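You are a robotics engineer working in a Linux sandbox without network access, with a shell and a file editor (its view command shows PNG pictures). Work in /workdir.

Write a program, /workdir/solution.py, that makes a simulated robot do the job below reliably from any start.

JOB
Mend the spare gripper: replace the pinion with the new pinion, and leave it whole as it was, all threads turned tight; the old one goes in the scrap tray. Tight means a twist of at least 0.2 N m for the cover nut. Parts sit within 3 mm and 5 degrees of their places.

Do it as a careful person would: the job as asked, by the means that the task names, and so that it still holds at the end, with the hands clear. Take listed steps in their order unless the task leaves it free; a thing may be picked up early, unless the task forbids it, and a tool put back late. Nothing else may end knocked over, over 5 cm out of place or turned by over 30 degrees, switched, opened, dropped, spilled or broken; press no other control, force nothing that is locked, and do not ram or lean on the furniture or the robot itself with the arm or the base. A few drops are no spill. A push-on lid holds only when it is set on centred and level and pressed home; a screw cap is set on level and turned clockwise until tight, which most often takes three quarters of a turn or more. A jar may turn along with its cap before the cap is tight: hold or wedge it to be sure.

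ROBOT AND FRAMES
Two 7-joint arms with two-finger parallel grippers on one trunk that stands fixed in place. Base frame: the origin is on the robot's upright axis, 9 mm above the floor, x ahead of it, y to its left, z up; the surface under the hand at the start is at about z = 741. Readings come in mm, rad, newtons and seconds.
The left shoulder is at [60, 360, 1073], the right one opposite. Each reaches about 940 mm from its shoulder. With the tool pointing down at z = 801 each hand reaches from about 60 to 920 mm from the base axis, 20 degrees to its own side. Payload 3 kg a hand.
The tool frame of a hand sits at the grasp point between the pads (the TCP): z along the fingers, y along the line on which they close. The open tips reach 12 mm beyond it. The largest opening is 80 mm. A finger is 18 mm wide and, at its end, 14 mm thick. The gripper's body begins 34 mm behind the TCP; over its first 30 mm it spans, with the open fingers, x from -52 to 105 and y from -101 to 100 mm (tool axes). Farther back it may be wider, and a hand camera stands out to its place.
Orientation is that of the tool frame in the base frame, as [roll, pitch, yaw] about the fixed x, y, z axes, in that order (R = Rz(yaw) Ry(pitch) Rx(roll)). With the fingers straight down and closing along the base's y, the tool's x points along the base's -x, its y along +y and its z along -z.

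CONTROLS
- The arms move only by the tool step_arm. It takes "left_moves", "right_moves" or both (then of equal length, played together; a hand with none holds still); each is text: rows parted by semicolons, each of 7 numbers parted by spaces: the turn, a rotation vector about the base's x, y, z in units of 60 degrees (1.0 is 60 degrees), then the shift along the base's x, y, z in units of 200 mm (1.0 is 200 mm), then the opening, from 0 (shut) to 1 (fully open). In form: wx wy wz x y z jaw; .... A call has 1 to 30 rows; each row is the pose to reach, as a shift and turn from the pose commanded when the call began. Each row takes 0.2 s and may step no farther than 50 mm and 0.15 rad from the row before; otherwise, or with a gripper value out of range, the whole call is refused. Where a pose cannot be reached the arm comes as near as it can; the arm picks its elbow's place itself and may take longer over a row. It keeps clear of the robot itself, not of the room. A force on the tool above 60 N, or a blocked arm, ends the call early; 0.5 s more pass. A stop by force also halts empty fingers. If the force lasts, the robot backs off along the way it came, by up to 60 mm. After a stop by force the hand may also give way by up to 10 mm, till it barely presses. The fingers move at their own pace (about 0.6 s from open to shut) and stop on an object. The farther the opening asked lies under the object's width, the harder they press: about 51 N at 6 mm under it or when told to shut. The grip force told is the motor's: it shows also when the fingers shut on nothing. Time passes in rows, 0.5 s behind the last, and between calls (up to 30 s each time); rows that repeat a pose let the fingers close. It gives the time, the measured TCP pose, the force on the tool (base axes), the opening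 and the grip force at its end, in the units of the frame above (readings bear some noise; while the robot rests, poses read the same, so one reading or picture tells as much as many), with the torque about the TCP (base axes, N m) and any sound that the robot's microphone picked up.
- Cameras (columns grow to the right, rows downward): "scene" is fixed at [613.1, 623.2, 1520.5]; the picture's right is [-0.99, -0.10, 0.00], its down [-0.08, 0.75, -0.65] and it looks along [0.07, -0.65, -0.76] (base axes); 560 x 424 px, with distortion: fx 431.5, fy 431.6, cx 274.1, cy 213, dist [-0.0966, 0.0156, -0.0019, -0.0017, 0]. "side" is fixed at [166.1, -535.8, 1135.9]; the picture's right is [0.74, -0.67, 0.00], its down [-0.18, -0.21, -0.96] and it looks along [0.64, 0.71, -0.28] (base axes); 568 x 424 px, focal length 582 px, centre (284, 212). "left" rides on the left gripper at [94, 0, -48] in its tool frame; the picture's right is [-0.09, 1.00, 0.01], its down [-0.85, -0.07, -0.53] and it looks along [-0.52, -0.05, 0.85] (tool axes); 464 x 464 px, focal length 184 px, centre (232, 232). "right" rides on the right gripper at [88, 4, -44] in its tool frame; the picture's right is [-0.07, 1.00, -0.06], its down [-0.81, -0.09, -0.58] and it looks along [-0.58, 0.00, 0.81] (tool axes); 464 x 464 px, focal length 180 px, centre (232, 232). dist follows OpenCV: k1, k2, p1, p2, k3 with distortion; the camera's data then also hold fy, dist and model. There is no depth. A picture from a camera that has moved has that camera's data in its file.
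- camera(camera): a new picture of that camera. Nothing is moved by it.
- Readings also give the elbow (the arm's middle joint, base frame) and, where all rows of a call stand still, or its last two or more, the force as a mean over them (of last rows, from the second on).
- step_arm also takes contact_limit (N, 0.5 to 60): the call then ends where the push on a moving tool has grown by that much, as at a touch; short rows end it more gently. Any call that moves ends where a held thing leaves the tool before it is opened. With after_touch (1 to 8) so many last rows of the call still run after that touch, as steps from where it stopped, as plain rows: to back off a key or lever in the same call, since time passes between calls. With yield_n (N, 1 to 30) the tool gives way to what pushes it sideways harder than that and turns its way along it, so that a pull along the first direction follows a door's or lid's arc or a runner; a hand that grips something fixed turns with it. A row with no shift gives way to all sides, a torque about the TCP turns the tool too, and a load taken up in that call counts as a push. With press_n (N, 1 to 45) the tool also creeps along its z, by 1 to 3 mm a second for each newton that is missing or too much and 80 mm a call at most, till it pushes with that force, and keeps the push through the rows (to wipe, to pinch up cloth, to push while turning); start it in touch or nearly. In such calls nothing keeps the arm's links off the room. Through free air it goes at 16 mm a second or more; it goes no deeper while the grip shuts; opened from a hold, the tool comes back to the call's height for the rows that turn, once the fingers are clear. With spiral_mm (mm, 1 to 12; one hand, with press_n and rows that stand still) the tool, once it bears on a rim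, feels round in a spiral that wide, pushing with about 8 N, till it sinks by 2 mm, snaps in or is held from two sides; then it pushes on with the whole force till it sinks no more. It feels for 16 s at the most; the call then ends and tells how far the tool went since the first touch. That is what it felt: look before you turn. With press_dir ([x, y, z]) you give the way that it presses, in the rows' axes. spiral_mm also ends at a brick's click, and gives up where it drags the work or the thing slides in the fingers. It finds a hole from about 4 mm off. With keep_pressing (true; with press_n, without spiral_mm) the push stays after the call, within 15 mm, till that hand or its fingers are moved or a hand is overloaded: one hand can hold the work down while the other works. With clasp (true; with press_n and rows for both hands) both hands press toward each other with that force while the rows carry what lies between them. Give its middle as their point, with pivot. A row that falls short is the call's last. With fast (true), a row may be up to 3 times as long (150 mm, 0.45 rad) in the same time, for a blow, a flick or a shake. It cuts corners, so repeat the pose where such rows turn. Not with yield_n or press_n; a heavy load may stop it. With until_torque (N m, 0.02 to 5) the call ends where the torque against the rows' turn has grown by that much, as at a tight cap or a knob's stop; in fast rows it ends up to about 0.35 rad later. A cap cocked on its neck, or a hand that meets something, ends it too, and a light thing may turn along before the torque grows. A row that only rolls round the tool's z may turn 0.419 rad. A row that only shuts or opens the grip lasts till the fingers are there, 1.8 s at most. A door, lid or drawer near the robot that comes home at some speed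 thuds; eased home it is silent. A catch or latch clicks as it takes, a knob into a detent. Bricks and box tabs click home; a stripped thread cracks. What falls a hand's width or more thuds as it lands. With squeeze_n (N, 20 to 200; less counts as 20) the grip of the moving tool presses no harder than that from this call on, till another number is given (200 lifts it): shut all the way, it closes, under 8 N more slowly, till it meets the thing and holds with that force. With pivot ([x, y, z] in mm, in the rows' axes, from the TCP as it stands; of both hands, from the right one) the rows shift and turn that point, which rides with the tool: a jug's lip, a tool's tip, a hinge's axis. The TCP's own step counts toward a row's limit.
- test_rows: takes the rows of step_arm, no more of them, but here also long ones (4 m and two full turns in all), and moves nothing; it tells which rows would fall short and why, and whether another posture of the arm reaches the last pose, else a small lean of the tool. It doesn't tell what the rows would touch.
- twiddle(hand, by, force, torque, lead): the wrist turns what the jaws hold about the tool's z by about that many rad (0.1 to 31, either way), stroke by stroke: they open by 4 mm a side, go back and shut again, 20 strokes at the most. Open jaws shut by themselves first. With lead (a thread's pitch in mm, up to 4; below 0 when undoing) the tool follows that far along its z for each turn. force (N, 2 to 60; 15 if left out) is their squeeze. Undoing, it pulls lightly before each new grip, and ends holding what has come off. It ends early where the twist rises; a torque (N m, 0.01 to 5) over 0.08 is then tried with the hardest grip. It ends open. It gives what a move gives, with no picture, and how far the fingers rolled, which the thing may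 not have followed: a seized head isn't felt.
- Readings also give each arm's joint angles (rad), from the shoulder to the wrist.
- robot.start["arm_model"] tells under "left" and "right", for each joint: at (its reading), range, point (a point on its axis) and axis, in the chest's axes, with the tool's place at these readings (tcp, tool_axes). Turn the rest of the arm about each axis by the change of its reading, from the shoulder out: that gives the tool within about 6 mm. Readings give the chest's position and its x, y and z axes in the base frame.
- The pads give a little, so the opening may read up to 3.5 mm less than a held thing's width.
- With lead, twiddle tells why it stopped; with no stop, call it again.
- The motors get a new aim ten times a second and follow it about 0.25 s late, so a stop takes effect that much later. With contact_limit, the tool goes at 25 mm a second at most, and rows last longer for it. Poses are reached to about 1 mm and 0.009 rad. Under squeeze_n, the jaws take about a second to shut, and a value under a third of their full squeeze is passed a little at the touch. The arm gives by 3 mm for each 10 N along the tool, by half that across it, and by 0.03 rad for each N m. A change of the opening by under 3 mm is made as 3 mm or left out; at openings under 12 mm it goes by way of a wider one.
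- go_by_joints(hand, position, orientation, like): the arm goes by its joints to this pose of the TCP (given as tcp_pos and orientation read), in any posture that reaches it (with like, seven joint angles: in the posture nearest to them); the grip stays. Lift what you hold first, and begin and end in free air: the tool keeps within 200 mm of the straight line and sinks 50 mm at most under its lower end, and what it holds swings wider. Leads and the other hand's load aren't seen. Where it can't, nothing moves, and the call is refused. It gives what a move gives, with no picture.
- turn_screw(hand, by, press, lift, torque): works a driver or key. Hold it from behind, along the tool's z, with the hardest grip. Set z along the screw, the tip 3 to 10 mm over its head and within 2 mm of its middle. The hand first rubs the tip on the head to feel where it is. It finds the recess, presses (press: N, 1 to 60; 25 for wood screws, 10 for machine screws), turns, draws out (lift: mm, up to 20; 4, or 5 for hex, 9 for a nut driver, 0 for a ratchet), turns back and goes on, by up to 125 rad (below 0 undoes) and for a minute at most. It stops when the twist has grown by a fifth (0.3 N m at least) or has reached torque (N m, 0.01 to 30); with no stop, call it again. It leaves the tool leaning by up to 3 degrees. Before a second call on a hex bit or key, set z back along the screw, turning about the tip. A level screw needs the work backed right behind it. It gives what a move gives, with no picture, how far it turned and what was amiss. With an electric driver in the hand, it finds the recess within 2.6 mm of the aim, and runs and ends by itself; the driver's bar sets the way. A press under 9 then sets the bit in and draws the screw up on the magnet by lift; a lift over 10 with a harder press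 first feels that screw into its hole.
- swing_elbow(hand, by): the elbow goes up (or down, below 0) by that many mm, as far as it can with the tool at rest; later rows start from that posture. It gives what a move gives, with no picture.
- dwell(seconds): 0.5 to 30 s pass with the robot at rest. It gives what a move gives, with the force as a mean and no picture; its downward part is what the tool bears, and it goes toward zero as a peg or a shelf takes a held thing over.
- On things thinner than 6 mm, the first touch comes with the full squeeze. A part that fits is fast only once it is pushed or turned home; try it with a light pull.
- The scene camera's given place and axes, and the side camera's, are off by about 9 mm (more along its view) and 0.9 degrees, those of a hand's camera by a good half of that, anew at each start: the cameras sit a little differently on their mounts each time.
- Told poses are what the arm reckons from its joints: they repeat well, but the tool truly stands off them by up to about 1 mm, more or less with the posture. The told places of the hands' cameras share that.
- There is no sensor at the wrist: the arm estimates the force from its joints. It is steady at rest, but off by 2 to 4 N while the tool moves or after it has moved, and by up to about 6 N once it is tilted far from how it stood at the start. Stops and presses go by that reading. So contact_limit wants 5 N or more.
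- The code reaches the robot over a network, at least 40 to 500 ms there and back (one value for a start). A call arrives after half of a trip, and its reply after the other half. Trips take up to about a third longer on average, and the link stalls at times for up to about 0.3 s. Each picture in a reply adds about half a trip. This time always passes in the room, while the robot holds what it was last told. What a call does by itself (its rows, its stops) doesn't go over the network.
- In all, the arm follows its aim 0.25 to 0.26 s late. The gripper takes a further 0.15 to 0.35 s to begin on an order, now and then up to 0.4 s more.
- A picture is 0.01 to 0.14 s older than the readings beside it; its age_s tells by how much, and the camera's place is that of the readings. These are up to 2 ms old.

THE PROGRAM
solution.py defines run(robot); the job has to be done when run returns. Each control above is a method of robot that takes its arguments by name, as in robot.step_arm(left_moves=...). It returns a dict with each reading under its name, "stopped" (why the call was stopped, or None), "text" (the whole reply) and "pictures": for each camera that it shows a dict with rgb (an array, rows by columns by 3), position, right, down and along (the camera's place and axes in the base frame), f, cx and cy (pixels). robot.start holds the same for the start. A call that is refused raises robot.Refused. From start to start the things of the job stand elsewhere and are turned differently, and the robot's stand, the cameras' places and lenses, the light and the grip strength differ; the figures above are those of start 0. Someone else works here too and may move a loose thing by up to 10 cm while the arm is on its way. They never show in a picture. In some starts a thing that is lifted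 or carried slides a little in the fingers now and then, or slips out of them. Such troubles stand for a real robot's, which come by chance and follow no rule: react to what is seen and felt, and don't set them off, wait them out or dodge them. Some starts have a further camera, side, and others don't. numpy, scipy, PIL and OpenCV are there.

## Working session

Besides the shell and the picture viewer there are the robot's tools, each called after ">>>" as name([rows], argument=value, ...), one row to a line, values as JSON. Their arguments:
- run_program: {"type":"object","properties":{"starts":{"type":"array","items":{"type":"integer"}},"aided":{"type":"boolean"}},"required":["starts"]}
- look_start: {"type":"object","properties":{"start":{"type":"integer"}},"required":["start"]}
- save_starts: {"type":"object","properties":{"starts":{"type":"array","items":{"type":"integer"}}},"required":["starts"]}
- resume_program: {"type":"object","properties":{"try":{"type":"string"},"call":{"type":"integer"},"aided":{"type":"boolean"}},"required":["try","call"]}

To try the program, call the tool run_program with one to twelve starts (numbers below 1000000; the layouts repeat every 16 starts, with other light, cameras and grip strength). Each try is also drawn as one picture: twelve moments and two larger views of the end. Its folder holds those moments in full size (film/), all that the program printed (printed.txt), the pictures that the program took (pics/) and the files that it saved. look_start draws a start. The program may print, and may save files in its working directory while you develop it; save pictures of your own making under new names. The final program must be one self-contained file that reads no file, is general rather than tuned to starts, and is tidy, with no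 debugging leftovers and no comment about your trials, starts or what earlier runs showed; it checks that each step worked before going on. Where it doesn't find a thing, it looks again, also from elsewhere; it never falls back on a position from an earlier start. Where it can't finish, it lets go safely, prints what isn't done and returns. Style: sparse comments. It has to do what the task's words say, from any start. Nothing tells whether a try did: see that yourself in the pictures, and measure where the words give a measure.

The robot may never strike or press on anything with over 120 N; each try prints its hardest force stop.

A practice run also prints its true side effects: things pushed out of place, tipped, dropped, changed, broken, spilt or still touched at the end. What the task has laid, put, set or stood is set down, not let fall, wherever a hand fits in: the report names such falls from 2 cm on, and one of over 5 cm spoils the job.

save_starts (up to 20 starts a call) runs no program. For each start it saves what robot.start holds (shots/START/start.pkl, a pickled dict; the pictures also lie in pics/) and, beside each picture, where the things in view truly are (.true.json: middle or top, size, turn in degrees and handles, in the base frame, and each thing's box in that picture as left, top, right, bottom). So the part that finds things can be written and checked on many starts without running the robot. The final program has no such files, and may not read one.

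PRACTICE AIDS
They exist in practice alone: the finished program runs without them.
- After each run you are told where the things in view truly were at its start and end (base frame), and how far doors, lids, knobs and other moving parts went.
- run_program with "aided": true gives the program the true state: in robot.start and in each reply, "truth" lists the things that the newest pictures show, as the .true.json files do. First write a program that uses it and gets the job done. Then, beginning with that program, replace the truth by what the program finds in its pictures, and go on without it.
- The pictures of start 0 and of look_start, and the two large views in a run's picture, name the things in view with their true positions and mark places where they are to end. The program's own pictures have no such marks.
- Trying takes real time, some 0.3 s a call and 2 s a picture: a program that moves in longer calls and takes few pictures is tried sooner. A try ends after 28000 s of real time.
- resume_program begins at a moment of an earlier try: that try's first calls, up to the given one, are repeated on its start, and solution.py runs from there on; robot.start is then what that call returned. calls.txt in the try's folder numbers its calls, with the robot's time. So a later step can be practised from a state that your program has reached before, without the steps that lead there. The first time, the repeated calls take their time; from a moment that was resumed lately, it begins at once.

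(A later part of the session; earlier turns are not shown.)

```bash
cd /workdir/dev; cat src/d_arm.py; cat src/e_bench.py
```

```text
# ---------------------------------------------------------------- the arms

class Rig:
    """The robot and its latest readings."""

    def __init__(self, robot):
        self.robot, self.state = robot, robot.start

    def call(self, control, **arguments):
        reply = getattr(self.robot, control)(**arguments)
        if "left_tcp_pos" in reply:
            self.state = reply
        return reply


class Arm:
    def __init__(self, rig, name):
        self.rig, self.name = rig, name
        self.side = 1 if name == "left" else -1
        self.shoulder = vec(*rig.state["chest position"]) + (60, 360 * self.side, 0)
        self.home = Pose(self.shoulder + (290, -70, -30), leaning(0))
        self.aim, self.jaw, self.posture = self.pose, 80.0, self.reading("joint angles")
        self.eye = self.pose.local(rig.state["pictures"][name]["position"])
        self.mount = self.frame = None
        self.part = self.grip = None

    def reading(self, key):
        return np.array(self.rig.state[f"{self.name}_{key}"], float)

    @property
    def pose(self):
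        return Pose(self.reading("tcp_pos"), Rotation.from_euler("xyz", self.reading("orientation")).as_matrix())

    @property
    def width(self):
        return float(self.reading("width"))

    def outward(self, point):
        return heading(point - self.shoulder)

    def slack(self, pose):
        """How much farther the arm could stretch at this pose."""
        wrist = pose.p - 207 * pose.R[:, 2] - self.shoulder
        axial = wrist @ pose.R[:, 2]
        return 719 - math.hypot(norm(wrist - axial * pose.R[:, 2]) - 88, axial)

    def roll(self, pose):
        """The wrist's turn away from the middle of its range."""
        return wrap(pose.yaw - self.outward(pose.p) + 0.92 * self.side)

    def reaches(self, pose, spare=8.0):
        return self.slack(pose) > spare and abs(self.roll(pose)) < 2.45

    def sways(self, pose):
        """Tells whether the hand leans so far sideways that the elbow would swing out."""
        return abs(pose.R[:, 2] @ toward(self.outward(pose.p) + math.pi / 2)) > 0.27

    def within_reach(self, pose, spare=12.0):
        inward = -toward(self.outward(pose.p))
        for pull in range(0, 400, 3):
            if self.slack(pose.shifted(pull * inward)) >= spare:
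                return pose.shifted(pull * inward)
        raise Failed(f"the place is out of the {self.name} arm's reach")

    def route(self, start, goal, step=40.0, swing=0.14):
        """Poses along the straight way, turning the way round that the wrist allows."""
        spin = self.roll(goal) - self.roll(start) + wrap(self.outward(goal.p) - self.outward(start.p))
        lean = turn_of(about_z(-spin) @ goal.R @ start.R.T)
        count = math.ceil(max(norm(goal.p - start.p) / step, (abs(spin) + norm(lean)) / swing, 1))
        return [Pose(start.p + (goal.p - start.p) * t, about_z(spin * t) @ turn(lean * t) @ start.R)
                for t in np.arange(1, count + 1) / count]

    def upright_route(self, goal, step, swing=0.14):
        """The way to the goal on which the hand leans only at the ends."""
        first, last = (self.within_reach(Pose(pose.p, leaning(pose.yaw)), 4) for pose in (self.aim, goal))
        legs = ((self.aim, first), (first, last), (last, goal))
        return [pose for leg in legs for pose in self.route(*leg, step, swing)]

    def rows(self, poses):
        rows = [np.r_[turn_of(pose.R @ self.aim.R.T) * 3 / math.pi, (pose.p - self.aim.p) / 200, self.jaw / 80]
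                for pose in poses]
        return {f"{self.name}_moves": "; ".join(" ".join(f"{value:.5f}" for value in row) for row in rows)}

    def first_in_reach(self, tools):
        """The first of the poses that the joints allow."""
        for tool in itertools.islice(tools, 25):
            way = self.upright_route(tool.shifted(20 * UP), 60, 0.3) + [tool]
            way = [self.within_reach(pose, 4) for pose in way[-30:]]
            if "every row is in reach" in self.rig.call("test_rows", **self.rows(way))["text"]:
                return tool
        return None

    def play(self, poses, **options):
        """Runs through the poses; gives the reason of an early stop, if there was one."""
        for first in range(0, len(poses), 30):
            start, chunk = self.aim, poses[first:first + 30]
            reply = self.rig.call("step_arm", **self.rows(chunk), **options)
            stopped, pose, self.aim = reply["stopped"], self.pose, chunk[-1]
            if stopped and "row's line" in reply["text"]:
                way = unit(self.aim.p - start.p)
                self.aim = self.aim.shifted(way * ((pose.p - self.aim.p) @ way))
            elif stopped or "press_n" in options:
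                self.aim = pose
            elif norm(pose.p - self.aim.p) > 7 or pose.angle_to(self.aim) > 0.07:
                stopped, self.aim = "it fell short", pose
            if stopped and "blocked" in stopped:
                self.rig.call("swing_elbow", hand=self.name, by=150)
            if self.part and self.width < 8:
                part, self.part = self.part, None
                part.pose, part.lost = pose * self.grip, True
                raise Failed(f"the {part.name} slipped out of the fingers")
            if stopped:
                return stopped
        return None

    def move(self, *goals, jaw=None, step=40.0):
        if jaw is not None:
            self.jaw = min(jaw, 80.0)
        poses = [self.aim]
        for start, goal in zip((self.aim,) + goals, goals):
            for pose in self.route(start, goal, step / 4, 0.035):
                if len(poses) > 1 and norm(pose.p - poses[-2].p) < step and pose.angle_to(poses[-2]) < 0.14:
                    poses.pop()
                poses.append(pose)
        trouble = self.play([self.within_reach(pose, 4) for pose in poses[1:]])
        if trouble:
            raise Failed(f"the {self.name} arm did not get there: {trouble}")
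        # Rows count from the commanded pose, which the readings only tell roughly.
        pose, aim = self.pose, self.aim
        trust = 0.15 if norm(pose.p - aim.p) < 2.2 else 0.8
        self.aim = Pose(aim.p + trust * (pose.p - aim.p), turn(0.15 * turn_of(pose.R @ aim.R.T)) @ aim.R)

    def set_jaw(self, opening, **options):
        self.jaw = min(opening, 80.0)
        for _ in range(3):
            self.play([self.aim] * 2, **options)
            if self.reading("finger_force") > 12 if opening == 0 else abs(self.width - self.jaw) < 3.2:
                break

    def shut(self, squeeze=200):
        self.set_jaw(0, squeeze_n=squeeze)

    def touch(self, goal, force=6.0, step=1.5):
        """Creeps toward the goal; tells whether something was met on the way."""
        return self.play(self.route(self.aim, goal, step), contact_limit=force) is not None

    def feel_round(self):
        self.play([self.aim] * 3, press_n=10, spiral_mm=4, press_dir=[0, 0, -1])

    def go_home(self):
        """Goes out of the way from high over the bench; by the joints, so that the elbow ends upright."""
        angles = Rotation.from_matrix(self.home.R).as_euler("xyz")
        try:
            self.rig.call("go_by_joints", hand=self.name, position=self.home.p.tolist(),
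                          orientation=angles.tolist(), like=self.posture.tolist())
            self.aim = self.pose
        except self.rig.robot.Refused:
            self.move(self.home)

    def look(self):
        picture = self.rig.call("camera", camera=self.name)["pictures"][self.name]
        return View(picture, self.pose, self.width, self.mount)


# ---------------------------------------------------------------- moving about the bench

LEAN_RANGE = (-0.96, 0.52)    # at these leans the hand just clears the table
STANDS = (((230, 60), (100, 60), (90, 250), (230, 250)),
          ((230, 390), (130, 390), (20, 390), (0, 260), (0, 130)))


def clearance(tool, boxes, cloud):
    points = tool.local(cloud)
    gaps = (np.maximum(np.maximum(low - points, points - high), 0) for low, high in boxes)
    return math.sqrt(min((gap ** 2).sum(1).min() for gap in gaps))


def raised(tool, boxes, cloud):
    """The pose lifted till the boxes are clear of the cloud."""
    lift = next((lift for lift in range(0, 200, 4) if clearance(tool.shifted(lift * UP), boxes, cloud) >= 10), 200)
    return tool.shifted(lift * UP)


def depth_below(tool, boxes):
    return -min((corners(*box) @ tool.R[2]).min() for box in boxes)


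def body_boxes(opening):
    return hand_boxes(opening) + [(vec(-52, -50, -200), vec(108, 50, -44))]


def one_per_orientation(poses):
    seen = []
    for pose in poses:
        if all(pose.angle_to(other) > 0.1 for other in seen):
            seen.append(pose)
            yield pose


def righting_lean(axis):
    """The hand's lean that stands a held part up, given the part's axis in the tool frame."""
    return math.atan2(-axis[0], -axis[2])


class Bench:
    """Knows where things are, and picks, carries and sets down parts."""

    def __init__(self, robot):
        self.rig = Rig(robot)
        self.arms = [Arm(self.rig, "left"), Arm(self.rig, "right")]
        self.parts, self.overviews, self.bumps = [], {}, []
        self.frame = self.scale = self.table = self.tray = None

    # ------------------------------------------------------------ surveying

    def spot_work(self):
        start = self.rig.state
        views = [View(start["pictures"][arm.name], arm.pose, arm.width) for arm in self.arms]
        for arm in self.arms:
            arm.go_home()
        for arm, shift in itertools.product(self.arms, ((150, 250), (250, 350), (250, 50))):
            found = [place for view in views for place in spot_gripper(view, NUTS_ABOUT)]
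            if found:
                _, middle, yaw = max(found, key=lambda place: place[0])
                return Pose(middle - 20 * UP, about_z(yaw))
            arm.move(arm.home.shifted((shift[0], -arm.side * shift[1], 0)))
            views = [arm.look()]
            arm.go_home()
        raise Failed("the spare gripper is not to be seen")

    def calibrate(self, arm, frame):
        """Measures the closed gripper from all sides, and with it the mount of the hand's camera."""
        def look(yaw, pitch, roll, x, z):
            R = Rotation.from_euler("xyz", (roll, pitch, yaw + arm.outward(frame.p) / 2)).as_matrix() @ FLIP
            arm.move(arm.within_reach(Pose(frame.p + 11 * UP - R @ (x, 0, z), R)))
            return arm.look()

        views = [look(0, 0, 0, 40, 150)]
        found = spot_gripper(views[0], frame.p[2] + 20)
        if found:
            _, middle, yaw = min(found, key=lambda place: norm(place[1] - frame.p))
            frame = Pose(middle - 20 * UP, about_z(yaw))
        views += [look(0.5, 0, -0.35, 30, 110), look(-0.5, 0, 0.35, 30, 110)]
        spread = (20, 20, 20, 0.2, 0.1, 2, 2, 8, 8, 10, 0.015, 0.015, 0.015)
        x, _ = fit_outlines(views, assembly, np.r_[frame.p, frame.yaw, 1, np.zeros(8)], spread, (16, 12, 8, 5, 3), 5)
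        frame = Pose(x[:3], about_z(x[3]))
        views += [look(*stand) for stand in ((-1.4, 0, 0, 30, 75), (0, 0, 0, 70, 55), (0, 0, 0, 0, 50),
                                             (0, -0.35, 0, 30, 80), (1.4, 0, 0, 30, 75))]
        x, agree = fit_outlines(views, assembly, np.r_[x[:5], np.zeros(8)], spread, (16, 12, 8, 5, 3, 2, 2), 5)
        arm.move(arm.aim.shifted(70 * UP))
        arm.go_home()
        if agree > 0.65:
            arm.frame, arm.mount = Pose(x[:3], about_z(x[3])), assembly(x)[2]
        return x

    def survey(self):
        frame, fits = self.spot_work(), []
        for arm in self.arms * 3:
            if arm.mount is None:
                x = self.calibrate(arm, frame)
                if arm.mount is not None:
                    frame = arm.frame
                    fits.append(x)
        if len(fits) < 2:
            raise Failed("the spare gripper could not be measured")
        x = np.mean(fits, axis=0)
        self.frame, self.scale = Pose(x[:3], about_z(x[3])), x[4]
        self.table = x[2] - DECK * self.scale
        pins = [ring(4, top, 6, y) for y, top in ((-STUD, STUD_TOP), (0, SHAFT_TOP), (STUD, STUD_TOP))]
        self.fixture = self.frame(np.vstack([box_cloud(at_height(low, -DECK), high) for low, high in FIXTURE]
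                                            + pins) * self.scale)
        return [pose for _, pose in assembly(x)[0]]

    def overview(self, arm, stands=STANDS[0]):
        """Pictures of the arm's half of the bench, from so far before and beside the gripper."""
        places = [at_height(self.frame.p + (-back, arm.side * out, 0), self.table + 220) for back, out in stands]
        views = [self.look_from(arm, arm.within_reach(Pose(place, leaning(0)))) for place in places]
        self.overviews[arm, stands] = views
        return views

    def hidden(self, eye, places, margin=0.0):
        return blocked(self.frame.local(eye) / self.scale, self.frame.local(places) / self.scale, FIXTURE, margin)

    def visible(self, view, places):
        return view.sees(places, 5) & ~self.hidden(view.camera.p, places, 3)

    def ground(self, places):
        """The places, lowered onto the table or the gripper's body."""
        points = self.frame.local(places) / self.scale
        under = [np.where(((points >= low) & (points <= high))[..., :2].all(-1), high[2], -DECK) for low, high in FIXTURE]
        points[..., 2] = np.max(under, axis=0)
        return self.frame(points * self.scale)

    def on_bench(self, places):
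        """Tells which places are well away from the bench's edge and the walls."""
        return (np.abs(places - self.frame.p + (60, 0, 0))[..., :2] < (310, 470)).all(-1)

    def viewpoint(self, arm, place, distance, yaw=0.0):
        R = leaning(arm.outward(place) / 2 + arm.side * yaw)
        return raised(arm.within_reach(Pose(place - R @ (10, 0, distance), R)), body_boxes(80), self.obstacles())

    def look_from(self, arm, pose):
        self.travel(arm, pose, jaw=80)
        return arm.look()

    def look_round(self, arm, place):
        """Close pictures of a place from the three sides that show it best; from higher up near the leaflet."""
        distance = 72 + np.clip(place[0] - self.frame.p[0] - 50, 0, 45)
        poses = [self.viewpoint(arm, place, distance, yaw) for yaw in (1.1, 0, -1.1, -2.1, -3, 0.55, -0.55, -1.6, -2.55)]
        poses.sort(key=lambda pose: self.hidden(pose(arm.eye), place + ring(11, 7, 11)).sum() // 3)
        return [self.look_from(arm, pose) for pose in sorted(poses[:3], key=lambda pose: -arm.side * arm.roll(pose))]

    def other(self, arm):
        return self.arms[arm is self.arms[0]]

    def nearest_arm(self, *places):
        return min(self.arms, key=lambda arm: max(norm(flat(place - arm.shoulder)) for place in places))

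    def recognise(self, part, views, place):
        """How well the views show the part near the place, in whatever attitude, and its pose."""
        if len(views) < 2:
            return 0.0, None
        reach = 5 + 0.2 * part.radius
< truncated lines 326-381 >
...for part in self.parts if isinstance(part, Cover)]
        return spot_tray(view, self.table + 20, covers)

    def locate_tray(self, place):
        arm = self.nearest_arm(place)
        seen = self.tray_in(self.look_from(arm, self.viewpoint(arm, place, 170)))
        self.tray = seen or self.tray
        return seen is not None

    def find_tray(self):
        if self.tray and self.locate_tray(self.tray[0].p):
            return
        for arm in self.arms * 2:
            for view in self.overview(arm):
                seen = self.tray_in(view)
                if seen and self.locate_tray(seen[0].p):
                    return
        raise Failed("the scrap tray is not to be found")

    # ------------------------------------------------------------ planning

    def obstacles(self, but=None):
        clouds = [self.fixture] + self.bumps + [part.pose(part.hull) for part in self.parts
                                                if part is not but and not part.lost]
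        if self.tray:
            pose, half = self.tray
            cloud = box_cloud(vec(*-half, -20), vec(*half, 10))
            clouds.append(pose(cloud[(np.abs(cloud[:, :2]) > half - 1).any(1)]))
        return np.vstack(clouds)

    def awkwardness(self, arm, tool, part, cloud):
        if not arm.reaches(tool):
            return math.inf
        room = clearance(tool, body_boxes(part.opening), cloud)
        return abs(wrap(tool.yaw - self.frame.yaw)) + 40 / (0.5 + min(room, 16))

    def lean_for(self, arm, part, places, swing=0.3):
        """The least lean with which the arm holds the part at all the places."""
        for lean in np.arange(0, 0.41, 0.04):
            if all(arm.reaches(part.grasp(place, arm.outward(place) + swing, lean), 12) for place in places):
                return lean
        return math.inf

    def free_spot(self, arm, lean, arms):
        """The nearest bare place on the table that the arms reach, with room for the held part and the leaning hand."""
        part, step = arm.part, 5.0
        places = grid(at_height(self.frame.p, self.table), 330, step)
        slopes = [np.where(self.visible(view, places),
                           np.hypot(*np.gradient(np.log(sample(cv2.blur(view.grey, (3, 3)), view.project(places)) + 0.1))), 1)
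                  for views in self.overviews.values() for view in views]
        bare = ndimage.distance_transform_edt(np.min(slopes, axis=0) < 0.05) * step
        cloud = self.obstacles(part)
        spots = places[::3, ::3][bare[::3, ::3] > part.radius + 12]
        for spot in sorted(spots, key=lambda spot: norm(flat(spot - arm.aim.p))):
            tools = part.grasp(spot, self.frame.yaw), part.grasp(spot, arm.outward(spot), lean)
            ahead, beside, _ = self.frame.local(spot)
            if (-290 < ahead < 0 and abs(beside) > 120 and arm.reaches(tools[1], 25)
                    and all(25 < each.slack(tools[0]) < 370 for each in arms)
                    and np.hypot(*(cloud - spot).T[:2]).min() > part.radius + 45
                    and all(clearance(tool, body_boxes(part.opening), cloud) > 15 for tool in tools)):
                return spot
        raise Failed(f"there is no free place for the {part.name}")

    def upright_grasp(self, arm, part, lean):
        """The usual grasp of a standing part, if there is room for it."""
        cloud = self.obstacles(part)
        if part.pose.tilt > 0.06 or math.isinf(lean):
            return None
        ahead = part.pose.yaw if isinstance(part, Cover) else self.frame.yaw
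        tools = [part.grasp(part.pose.p, ahead + yaw, lean) for yaw in np.radians(range(-180, 180, 10))]
        tools = [tool for tool in tools
                 if arm.reaches(tool) and clearance(tool.shifted(4 * UP), body_boxes(part.opening), cloud) > 1]
        return min(tools, key=lambda tool: self.awkwardness(arm, tool, part, cloud), default=None)

    def any_grasp(self, arm, part):
        """A grasp of a part in any attitude, from which it can be set down as nearly upright as possible."""
        axis, belt = part.pose.R[:, 2], part.pose(part.belt * part.scale * UP)
        cloud, boxes = self.obstacles(part), body_boxes(part.girth * part.scale + 9)
        if isinstance(part, Cover):
            cloud = np.vstack([cloud, part.pose(part.hull[part.hull[:, 2] < (PLATE + 0.1) * part.scale])])
        cloud = cloud[np.argsort(np.linalg.norm(cloud - belt, axis=1))[:2500]]
        options = []
        for yaw, lean in itertools.product(heading(axis) + np.radians(range(0, 360, 10)), np.linspace(*LEAN_RANGE, 12)):
            R = leaning(yaw, lean)
            needed, askew = righting_lean(axis @ R), math.asin(min(abs(axis @ R[:, 1]), 1))
            final = np.clip(needed, *LEAN_RANGE)
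            cost = (math.acos(np.clip(leaning(0, final)[2] @ R.T @ axis, -1, 1)) + 0.15 * (lean ** 2 + final ** 2)
                    + 5 * min(askew, 1.9 - askew) + 0.03 * abs(arm.roll(Pose(belt, R))))
            if not arm.sways(Pose(belt, R)) and belt[0] - 200 * R[0, 2] < max(belt[0] + 20, self.frame.p[0] + 90):
                options += [(cost + 0.02 * (back + abs(aside)), Pose(belt - R @ (aside, 0, back), R))
                            for back in (4, 7, 10) for aside in (0, -4, 4, -7, 7)]
        tools = (tool for _, tool in sorted(options, key=lambda option: option[0])
                 if arm.reaches(tool) and tool.p[2] - depth_below(tool, boxes) > arm.frame.p[2] - DECK * self.scale + 1
                 and clearance(tool, boxes, cloud) > 1.5)
        return arm.first_in_reach(one_per_orientation(tools))

    # ------------------------------------------------------------ handling

    def retire(self, arm):
        if norm(arm.aim.p - arm.home.p) > 10:
            arm.move(Pose(at_height(arm.aim.p, max(arm.aim.p[2], self.table + 180)), leaning(arm.aim.yaw)))
            arm.go_home()

    def travel(self, arm, goal, jaw=None):
        """Goes to the goal over whatever stands between, no higher than that takes."""
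        self.retire(self.other(arm))
        cloud, boxes = self.obstacles(arm.part), body_boxes(max(arm.width, jaw or 0))
        if arm.part:
            held = arm.grip(arm.part.points)
            boxes.append((held.min(0), held.max(0)))
        way, heights = [arm.aim] + arm.upright_route(goal, 12), []
        for pose in way:
            pose = Pose(at_height(pose.p, self.table + (12 if arm.part else 45) + depth_below(pose, boxes)), pose.R)
            heights.append(raised(pose, boxes, cloud).p[2])
        places = np.array([pose.p[:2] for pose in way])
        apart = np.linalg.norm(places[:, None] - places, axis=2)
        heights = (heights - 2.5 * np.maximum(apart - 12, 0)).max(1)
        if not arm.part:
            heights = np.maximum(heights, [pose.p[2] for pose in way])
        way = [Pose(at_height(pose.p, z), pose.R) for pose, z in zip(way, heights)]
        if jaw is not None and abs(jaw - arm.jaw) > 1 and heights[0] > arm.aim.p[2] + 1:
            arm.move(way[0])
        arm.move(*way, goal, jaw=jaw, step=20 if arm.part else 35)

    def pick(self, part, destination=None, arm=None, lean=0.0, upright=True):
        """Takes up a part, wherever and however it lies; gives the arm that holds it."""
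        for attempt in range(12):
            if part.lost:
                self.find(part)
            places = [part.pose.p] + ([] if destination is None else [destination])
            wanted = arm or self.nearest_arm(*places)
            needed = max(lean, self.lean_for(wanted, part, places))
            able = needed < 1 and (part.pose.tilt < 0.2 or self.lean_for(wanted, part, places[:1]) == 0)
            hand = wanted if able else self.nearest_arm(places[0])
            if not self.locate(hand, part):
                continue
            tool = hand is wanted and self.upright_grasp(hand, part, needed)
            if tool:
                if self.grip(hand, part, tool, part.opening, part.waist * part.scale - 3.5):
                    return hand
                continue
            tool = self.any_grasp(hand, part)
            if tool is None:
                hand = self.other(hand)
                tool = self.any_grasp(hand, part)
            if tool is None:
                self.draw_out(self.nearest_arm(places[0]), part, attempt)
            elif self.grip(hand, part, tool, part.girth * part.scale + 9, 9):
                if not upright and self.lean_for(hand, part, places[1:]) < 1:
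                    return hand
                self.put_aside(hand, arm or self.nearest_arm(places[-1]))
        raise Failed(f"the {part.name} could not be gripped")

    def draw_out(self, arm, part, attempt):
        """Draws a part out of a tight corner under the tips of the shut fingers."""
        heights, cloud, boxes = part.pose(part.hull)[:, 2], self.obstacles(part), body_boxes(0)
        cloud, top = cloud[cloud[:, 2] > heights.min() + 3], at_height(part.middle, heights.max() + 12)
        ways = sorted(ring(1, 0, 8) @ self.frame.R.T, key=lambda way: -np.hypot(*(cloud - top - 50 * way).T[:2]).min())
        asides = sorted(itertools.product((0, 7, -7, 14, -14), (0, 8, -8, 15, -15, 21, -21), [0]), key=norm)[:-4]
        yaws = np.radians(sorted(range(-90, 91, 15), key=abs))
        for aside, way, yaw in itertools.product(asides, np.roll(ways[:3], -attempt, axis=0), yaws):
            tool = Pose(top, leaning(self.frame.yaw + yaw)) * Pose(aside)
            if arm.reaches(tool) and all(clearance(tool.shifted(way * gone), boxes, cloud) > 1 for gone in (0, 25, 50)):
                self.travel(arm, tool.shifted(12 * UP), jaw=0)
                arm.touch(tool.shifted(-14 * UP))
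                arm.play(arm.route(arm.aim, arm.aim.shifted(50 * way), 4), press_n=7, press_dir=[0, 0, -1])
                arm.move(arm.aim.shifted(32 * UP))
                part.pose = part.pose.shifted(50 * way)
                return
        raise Failed(f"the {part.name} lies where it cannot be gripped")

    def grip(self, arm, part, tool, opening, least_width):
        """Grips the part and lifts it free; tells whether that worked."""
        self.travel(arm, tool.shifted(24 * UP), jaw=opening)
        if not arm.touch(tool, 9, 3) or arm.aim.p[2] < tool.p[2] + 4:
            arm.shut()
            if least_width < arm.width < opening - 4:
                arm.part, arm.grip = part, arm.pose.inverse() * part.pose
                if abs(arm.grip.R[1, 2]) < 0.1:
                    arm.grip.p[1] = 0
                if arm.touch(tool.shifted((22 if tool.p[2] > self.table + 45 else 10) * UP), 30, 3):
                    arm.part = None
                    raise Failed(f"the {part.name} is stuck")
                return True
            arm.set_jaw(opening)
        arm.move(tool.shifted(32 * UP))
        return False

    def release(self, arm):
        part, arm.part = arm.part, None
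        if part:
            part.pose = arm.pose * arm.grip
        arm.set_jaw(arm.width + 10)
        arm.move(arm.aim.shifted(32 * UP), step=15)

    def lower(self, arm, tool):
        """Lowers the held part till it bears on something; gives how far above the tool pose that is."""
        for _ in range(4):
            before = arm.pose.p[2]
            if not arm.touch(tool.shifted(-6 * UP)) or not tool.p[2] + 2.5 < arm.pose.p[2] < before - 1:
                break
        return arm.pose.p[2] - tool.p[2]

    def set_down(self, arm, spot, wanted):
        """Sets the held part on a level place, with the hand as near the wanted lean as it can be."""
        part, cloud, tools = arm.part, self.obstacles(arm.part), []
        for lean, yaw in itertools.product((wanted, -0.7, -0.35, 0, 0.2, 0.4), np.radians(range(0, 360, 15))):
            tool = Pose(R=leaning(self.frame.yaw + yaw, lean))
            held = (tool * arm.grip)(part.points)
            height = max(-held[:, 2].min(), depth_below(tool, body_boxes(arm.width)))
            tool = tool.shifted(spot - flat(held.mean(0)) + height * UP)
            if not arm.sways(tool):
                tools.append((self.awkwardness(arm, tool, part, cloud) + 20 * abs(lean - wanted), tool))
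        tool = arm.first_in_reach(tool for cost, tool in sorted(tools, key=lambda option: option[0]) if cost < 50)
        if tool is None:
            return False
        self.travel(arm, tool.shifted(16 * UP))
        if self.lower(arm, tool) > 10:
            return False
        self.release(arm)
        return True

    def put_aside(self, arm, *others):
        """Sets the held part down nearby, as upright as the hand can, where the other arms reach it too."""
        part, lean = arm.part, np.clip(righting_lean(arm.grip.R[:, 2]), *LEAN_RANGE)
        for _ in range(4):
            spot = self.free_spot(arm, lean, (arm, *others))
            if self.set_down(arm, spot, lean):
                return
            self.bumps.append(spot + ring(10, 10, 6))
        raise Failed(f"the {part.name} could not be set down")

    def check_grip(self, arm):
        """Looks whether the held part has slid or tipped in the fingers."""
        part, view = arm.part, arm.look()
        expected = view.tool * arm.grip
        pose, score = part.match([view], expected, (0, 0.5, 4), (0, 0.15, 0.05), view.tool.R)
        if score > 0.7 * part.least_score:
            if (expected.inverse() * pose).tilt > 0.16:
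                arm.grip = view.tool.inverse() * pose
                raise Failed(f"the {part.name} has tipped in the fingers")
            pose, _ = part.match([view], expected, (0, 0.5, 4), (0, 0, 0.05), view.tool.R)
            if abs(pose.p[2] - expected.p[2]) > 1.5:
                arm.grip = view.tool.inverse() * Pose(at_height(expected.p, pose.p[2]), expected.R)

    def bring(self, arm, goal, above, yaw=None):
        """Carries the held part over its goal; gives the tool's pose for the part to be at the goal."""
        part, cloud = arm.part, self.obstacles(arm.part)

        def cost(pose):
            tool = pose * arm.grip.inverse()
            return self.awkwardness(arm, tool, part, cloud) if yaw is None else abs(wrap(tool.yaw - yaw))

        goal = min((goal * Pose(R=about_z(angle)) for angle in np.arange(0, 6.28, part.symmetry)), key=cost)
        if not arm.reaches(goal * arm.grip.inverse(), 4):
            raise Failed(f"the {part.name} cannot be fitted as it is held")
        self.travel(arm, goal.shifted(above * UP) * arm.grip.inverse())
        self.check_grip(arm)
        return goal * arm.grip.inverse()

    def make_safe(self):
        """Sets down what is held, lets go and lifts the hands clear."""
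        for arm in self.arms:
            try:
                if arm.part:
                    arm.move(arm.aim.shifted(20 * UP), step=5)
                    self.put_aside(arm)
                elif arm.jaw < 80:
                    self.release(arm)
                self.retire(arm)
            except (Failed, self.rig.robot.Refused) as trouble:
                print(f"Trouble in backing off: {trouble}")
```

```bash
cd /workdir; cat dev/debug.py; sed -n 135,260p runs/027_start54/log.txt | cut -c1-220
```

```text
# ================================================================ development only
import pickle, time, traceback
np.set_printoptions(suppress=True, precision=1, linewidth=200)
_D = {"n": 0, "truth": {}, "shots": [], "depth": 0}


def _f(v):
    if isinstance(v, Pose):
        return "P(%s %s)" % (np.round(v.p, 1), np.round(Rotation.from_matrix(v.R if v.R[2, 2] > 0 else v.R @ FLIP).as_euler("xyz", degrees=True), 1))
    if isinstance(v, (Arm, Part)):
        return v.name
    if isinstance(v, View):
        return "V%s" % getattr(v, "n", "")
    if isinstance(v, (list, tuple)):
        return "[" + ", ".join(_f(a) for a in v[:8]) + "]"
    if isinstance(v, float):
        return "%.2f" % v
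    if isinstance(v, np.ndarray):
        return np.array2string(v, precision=2 if v.size and np.abs(v).max() < 5 else 1) if v.size < 20 else "arr"
    if callable(v):
        return getattr(v, "__name__", "fn")
    return str(v)


_LOG = open("log.txt", "w")
_print = print


def print(*a, **k):
    _print(*a, **k, file=_LOG, flush=True)
    if str(a[0]).startswith(("Trouble", "Not done", "The gripper", "X")):
        _print(*a, **k)


def _log(*a):
    print("%4d" % _D["n"], " " * _D["depth"], *a)


def _trace(owner, name, enter=True, args=True):
    fn = getattr(owner, name) if owner else globals()[name]

    def wrapped(*a, **k):
        shown = ", ".join(_f(v) for v in a if not isinstance(v, Bench)) if args else ""
        if enter:
            _log(">", name, shown, "t=%.0f" % _D.get("t", 0))
        _D["depth"] += 1
        try:
            out = fn(*a, **k)
        except Exception as e:
            _log("!", name, repr(e))
            raise
        finally:
            _D["depth"] -= 1
        if out is not None or not enter:
            _log("<", name, "" if enter else shown, "=", _f(out))
        return out
    wrapped.__name__ = name
    if owner:
        setattr(owner, name, wrapped)
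    else:
        globals()[name] = wrapped


_call = Rig.call


def _dcall(self, control, **k):
    o = _call(self, control, **k)
    _D["n"] += 1
    if _D["n"] > 2500 or time.time() - _D.setdefault("t0", time.time()) > 3000:
        raise RuntimeError("WATCHDOG calls")
    _D["t"] = o.get("t", _D.get("t", 0))
    _D["reply"] = o
    if "left_elbow" in o:
        _D.setdefault("path", []).append([_D["n"]] + [v for h in ("left", "right") for key in ("tcp_pos", "orientation", "joint angles", "elbow") for v in o[h + "_" + key]])
    extra = [l for l in o["text"].split("\n") if l.strip() and not l.startswith(("left_", "right_", "chest", "t:")) and "joints allow" not in l and "stops so far" not in l]
    if control != "camera" and (extra or o["stopped"]) and not (k.get("contact_limit") == 8 and len(extra) == 1):
        h = "left" if "left_moves" in k else "right"
        _log("  ~", h, {a: b for a, b in k.items() if "moves" not in a}, " | ".join(extra).replace("the force on the tool changed by as much as was asked; the commanded pose now lies on the row's line, as far along as the tool got", "touch")[:330], o.get(h + "_tcp_pos"), "F", o.get(h + "_force"), "T", o.get(h + "_torque"), "w", o.get(h + "_width"))
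    return o


Rig.call = _dcall
_look = Arm.look


def _dlook(self):
    v = _look(self)
    o = _D["reply"]
    v.n = len(_D["shots"])
    p = dict(o["pictures"][self.name])
    p.update(cam=self.name, tcp=v.tool.p, R=v.tool.R, width=v.width, truth=o.get("truth"), call=_D["n"],
             mount=self.mount and (self.mount.p, self.mount.R), part=self.part and self.part.name, grip=self.part and (self.grip.p, self.grip.R))
    _D["shots"].append(p)
    news = []
    for t in o.get("truth") or []:
        if "centre" in t:
            key = (t["name"], tuple(t["centre"]), t["yaw"], t.get("tilt"))
            if key not in _D["truth"]:
                _D["truth"][key] = 1
                rel = v.tool.local(t["centre"])
                news.append("%s %s y%s t%s" % (t["name"], [int(c) for c in t["centre"]], int(t["yaw"]), t.get("tilt")) + (" rel%s" % np.round(rel, 1) if norm(rel) < 30 else ""))
    if news:
        _log("  TRUE V%d" % v.n, "; ".join(news))
    return v


Arm.look = _dlook
for _n in TRACE_IN:
    for _c in (Bench, Repair):
        if _n in vars(_c):
            _trace(_c, _n)
for _n in TRACE_OUT:
    for _c in (Bench, Repair, Part, Pinion, Nut, Cover, Arm):
        if _n in vars(_c):
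            _trace(_c, _n, False, _n not in ("match",))
    if _n in globals():
        _trace(None, _n, False, False)
_run, _init = run, Bench.__init__


def _dinit(self, robot):
    _D["job"] = self
    _init(self, robot)


Bench.__init__ = _dinit


def run(robot):
    t0 = time.process_time()
    try:
        import signal

        def _alarm(*a):
            raise RuntimeError("WATCHDOG")
        signal.signal(signal.SIGVTALRM, _alarm)
        signal.setitimer(signal.ITIMER_VIRTUAL, 900)
    except Exception as e:
        _print("no watchdog", e)
    try:
        _run(robot)
    except Exception:
        print("CRASH", traceback.format_exc()[-1500:])
        _print("CRASH", traceback.format_exc().strip().split("\n")[-1][:150])
    j = _D["job"]
    print("END calls", _D["n"], "pics", len(_D["shots"]), "t", _D.get("t"), "cpu %.0f" % (time.process_time() - t0))
    P = np.array(_D["path"])
    np.save("path.npy", P)
    print("ELBOW left ymax %.0f (frame y %.0f) at call %d, right ymin %.0f; lowest %.0f %.0f" % (P[:, 15].max(), j.frame.p[1] if j.frame else 0, P[P[:, 15].argmax(), 0], P[:, 31].min(), P[:, 16].min(), P[:, 32].min()))
    pickle.dump(_D["shots"], open("shots.pkl", "wb"))
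    pickle.dump({"scale": j.scale, "table": j.table, "frame": j.frame and (j.frame.p, j.frame.R),
                 "arms": {a.name: a.frame and (a.frame.p, a.frame.R, a.mount.p, a.mount.R) for a in j.arms}}, open("job.pkl", "wb"))
 303     < grip right, right cover nut, P([ 657.6 -230.1  767.9] [ 0.   0.  -3.9]), 36.75, 25.25 = True
 303    < pick  = right
 305        TRUE V57 cover nut [669, -89, 844] y39 t1 rel[ 0.5 -0.2  8.8]
 305      < match  = [P([668.7 -88.4 834.9] [  0.4   0.3 -13. ]), 0.38]
 305      < match  = [P([668.7 -88.4 834.8] [  0.    0.4 -13.4]), 0.38]
 305     < check_grip right = None
 305    < bring right, P([668.9 -88.7 824.6] [0. 0. 0.]), 12, 1.47 = P([669.  -88.7 841.6] [ 0.2  0.  82.5])
 306       ~ right {'contact_limit': 6.0} stopped in row 9 (right hand): touch [668.4, -88.6, 842.7] F [-0.4, -1.4, 0.5] T [0.08, -0.04, 0.17] w 27.2
 306    < lower right, P([669.  -88.7 841.6] [ 0.2  0.  82.5]) = 1.08
 310   < strokes right, right cover nut, [668.9 -88.7 818.7] = [0, -0.78, 1.62]
TWIST [0.01]
TWIST [-0.03]
TWIST [-0.01]
TWIST [-0.02]
TWIST [0.07]
TWIST [0.01]
TWIST [-0.03]
TWIST [0.06]
TWIST [0.01]
TWIST [-0.02]
TWIST [-0.03]
TWIST [0.16, 0.14, 0.08, 0.12]
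TWIST [0.24, 0.22, 0.26, 0.13]
TWIST [0.32, 0.23, 0.28, 0.25]
TWIST [0.13, 0.29, 0.18, 0.23]
TWIST [0.29, 0.25, 0.28, 0.34]
 502      TRUE V58 cover nut [668, -89, 827] y-14 t0
 506    < match  = [P([668.9 -88.8 817.9] [  2.6  -0.  -90.8]), 0.58]
 506    < match  = [P([668.3 -88.8 817.8] [  0.    0.  -91.7]), 0.58]
 506   < locate right, right cover nut = True
 506   < sits right cover nut, P([668.9 -88.7 818.7] [ 0.   0.  -3.7]), 2.50 = True
 506  > fit_nut 1 t=976
 506   < sits left cover nut, P([675.8  17.4 819.4] [ 0.   0.  -4.1]), 8.80 = False
 506   > start_thread left, left cover nut, [675.8  17.4 819.4] t=976
 506    < strokes left, left cover nut, [675.8  17.4 819.4] = [0, -1.71, 0.69]
 506    > pick left cover nut, [675.8  17.4 819.4], left, 0 t=976
 514      < match  = [P([598.3 144.4 751.1] [   3.5    2.  -110. ]), 0.60]
 514      < match  = [P([597.3 144.2 750.9] [   0.     0.  -110.7]), 0.59]
 514     < locate left, left cover nut = True
 514     < upright_grasp left, left cover nut, 0 = P([597.3 144.2 768. ] [ 0.   0.  -3.9])
 518     < grip left, left cover nut, P([597.3 144.2 768. ] [ 0.   0.  -3.9]), 36.75, 25.25 = True
 518    < pick  = left
 520        TRUE V64 cover nut [676, 18, 847] y3 t0 rel[-0.4  0.2  8. ]
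 520      < match  = [P([675.7  17.6 838.4] [  2.    0.6 -71.7]), 0.36]
 520      < match  = [P([675.5  17.4 838.2] [ -0.    0.  -68.5]), 0.35]
 520     < check_grip left = None
 520    < bring left, P([675.8  17.4 825.3] [0. 0. 0.]), 12, 0.54 = P([676.2  17.6 842.2] [ 0.2  0.2 31.8])
 521       ~ left {'contact_limit': 6.0} stopped in row 13 (left hand): touch [675.8, 17.6, 841.8] F [-1.2, -1.6, 0.0] T [0.11, -0.11, 0.03] w 27.8
 521    < lower left, P([676.2  17.6 842.2] [ 0.2  0.2 31.8]) = -0.40
 525   < strokes left, left cover nut, [675.8  17.4 819.4] = [0, -1.71, 0.69]
TWIST [0.0]
TWIST [-0.01]
TWIST [-0.01]
TWIST [0.01]
TWIST [-0.01]
TWIST [-0.01]
TWIST [-0.03]
TWIST [-0.04]
TWIST [-0.01]
TWIST [-0.03]
TWIST [0.01]
TWIST [0.5, 0.39, 0.4, 0.44]
TWIST [-0.04]
TWIST [0.06]
TWIST [-0.02]
TWIST [0.02]
TWIST [-0.02]
TWIST [0.01]
TWIST [0.09]
TWIST [-0.04]
TWIST [-0.02]
TWIST [0.15, 0.04]
TWIST [-0.1]
TWIST [0.1]
TWIST [-0.03]
TWIST [0.06]
TWIST [0.05]
TWIST [0.05]
TWIST [0.03]
TWIST [0.11]
TWIST [0.14, 0.04]
TWIST [0.2, 0.17, 0.16, 0.16]
TWIST [0.16, 0.08, 0.18, 0.09]
TWIST [0.14, 0.1, 0.12, 0.17]
TWIST [0.21, 0.01]
TWIST [0.11]
 877      TRUE V65 cover nut [676, 18, 827] y-64 t0
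 881    < match  = [P([676.6  17.3 818.4] [-2.4 -3.2 29.9]), 0.58]
 881    < match  = [P([675.6  17.3 818.4] [ 0.   0.  30.9]), 0.57]
 881   < locate left, left cover nut = True
 881   < sits left cover nut, P([675.8  17.4 819.4] [ 0.   0.  -4.1]), 2.50 = True
 881   ! fit_nut Failed('the left cover nut did not get tight')
Trouble: the left cover nut did not get tight
 881  > make_safe  t=1682
 883  > fit_nut 1 t=1688
 883   < sits left cover nut, P([675.8  17.4 819.4] [ 0.   0.  -4.1]), 8.80 = True
 883   < strokes left, left cover nut, [675.8  17.4 819.4] = [0, -1.71, 0.69]
TWIST [0.36, 0.07, 0.06, 0.22]
TWIST [0.17, 0.24, 0.21, 0.11]
TWIST [0.21, 0.23, 0.14, 0.09]
TWIST [0.13, 0.27, 0.26, 0.17]
TWIST [0.1]
TWIST [0.12, 0.18, 0.28, 0.24]
TWIST [0.25, 0.11, 0.28, 0.23]
TWIST [0.21, 0.16, 0.26, 0.27]
TWIST [0.25, 0.09, 0.14, 0.22]
TWIST [0.31, 0.25, 0.22, 0.18]
TWIST [0.17, 0.26, 0.26, 0.29]
TWIST [0.31, 0.26, 0.27, 0.25]
1115      TRUE V68 cover nut [676, 18, 827] y-67 t0
1119    < match  = [P([675.9  17.9 818.4] [ 0.4 -1.  16.3]), 0.58]
1119    < match  = [P([675.7  17.7 818.2] [ 0.   0.  16.9]), 0.58]
1119   < locate left, left cover nut = True
1119   < sits left cover nut, P([675.8  17.4 819.4] [ 0.   0.  -4.1]), 2.50 = True
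1119  > make_safe  t=2045
The gripper is mended.
END calls 1121 pics 71 t 2051.1 cpu 52
ELBOW left ymax 410 (frame y -36) at call 204, right ymin -411; lowest 1143 1192
```

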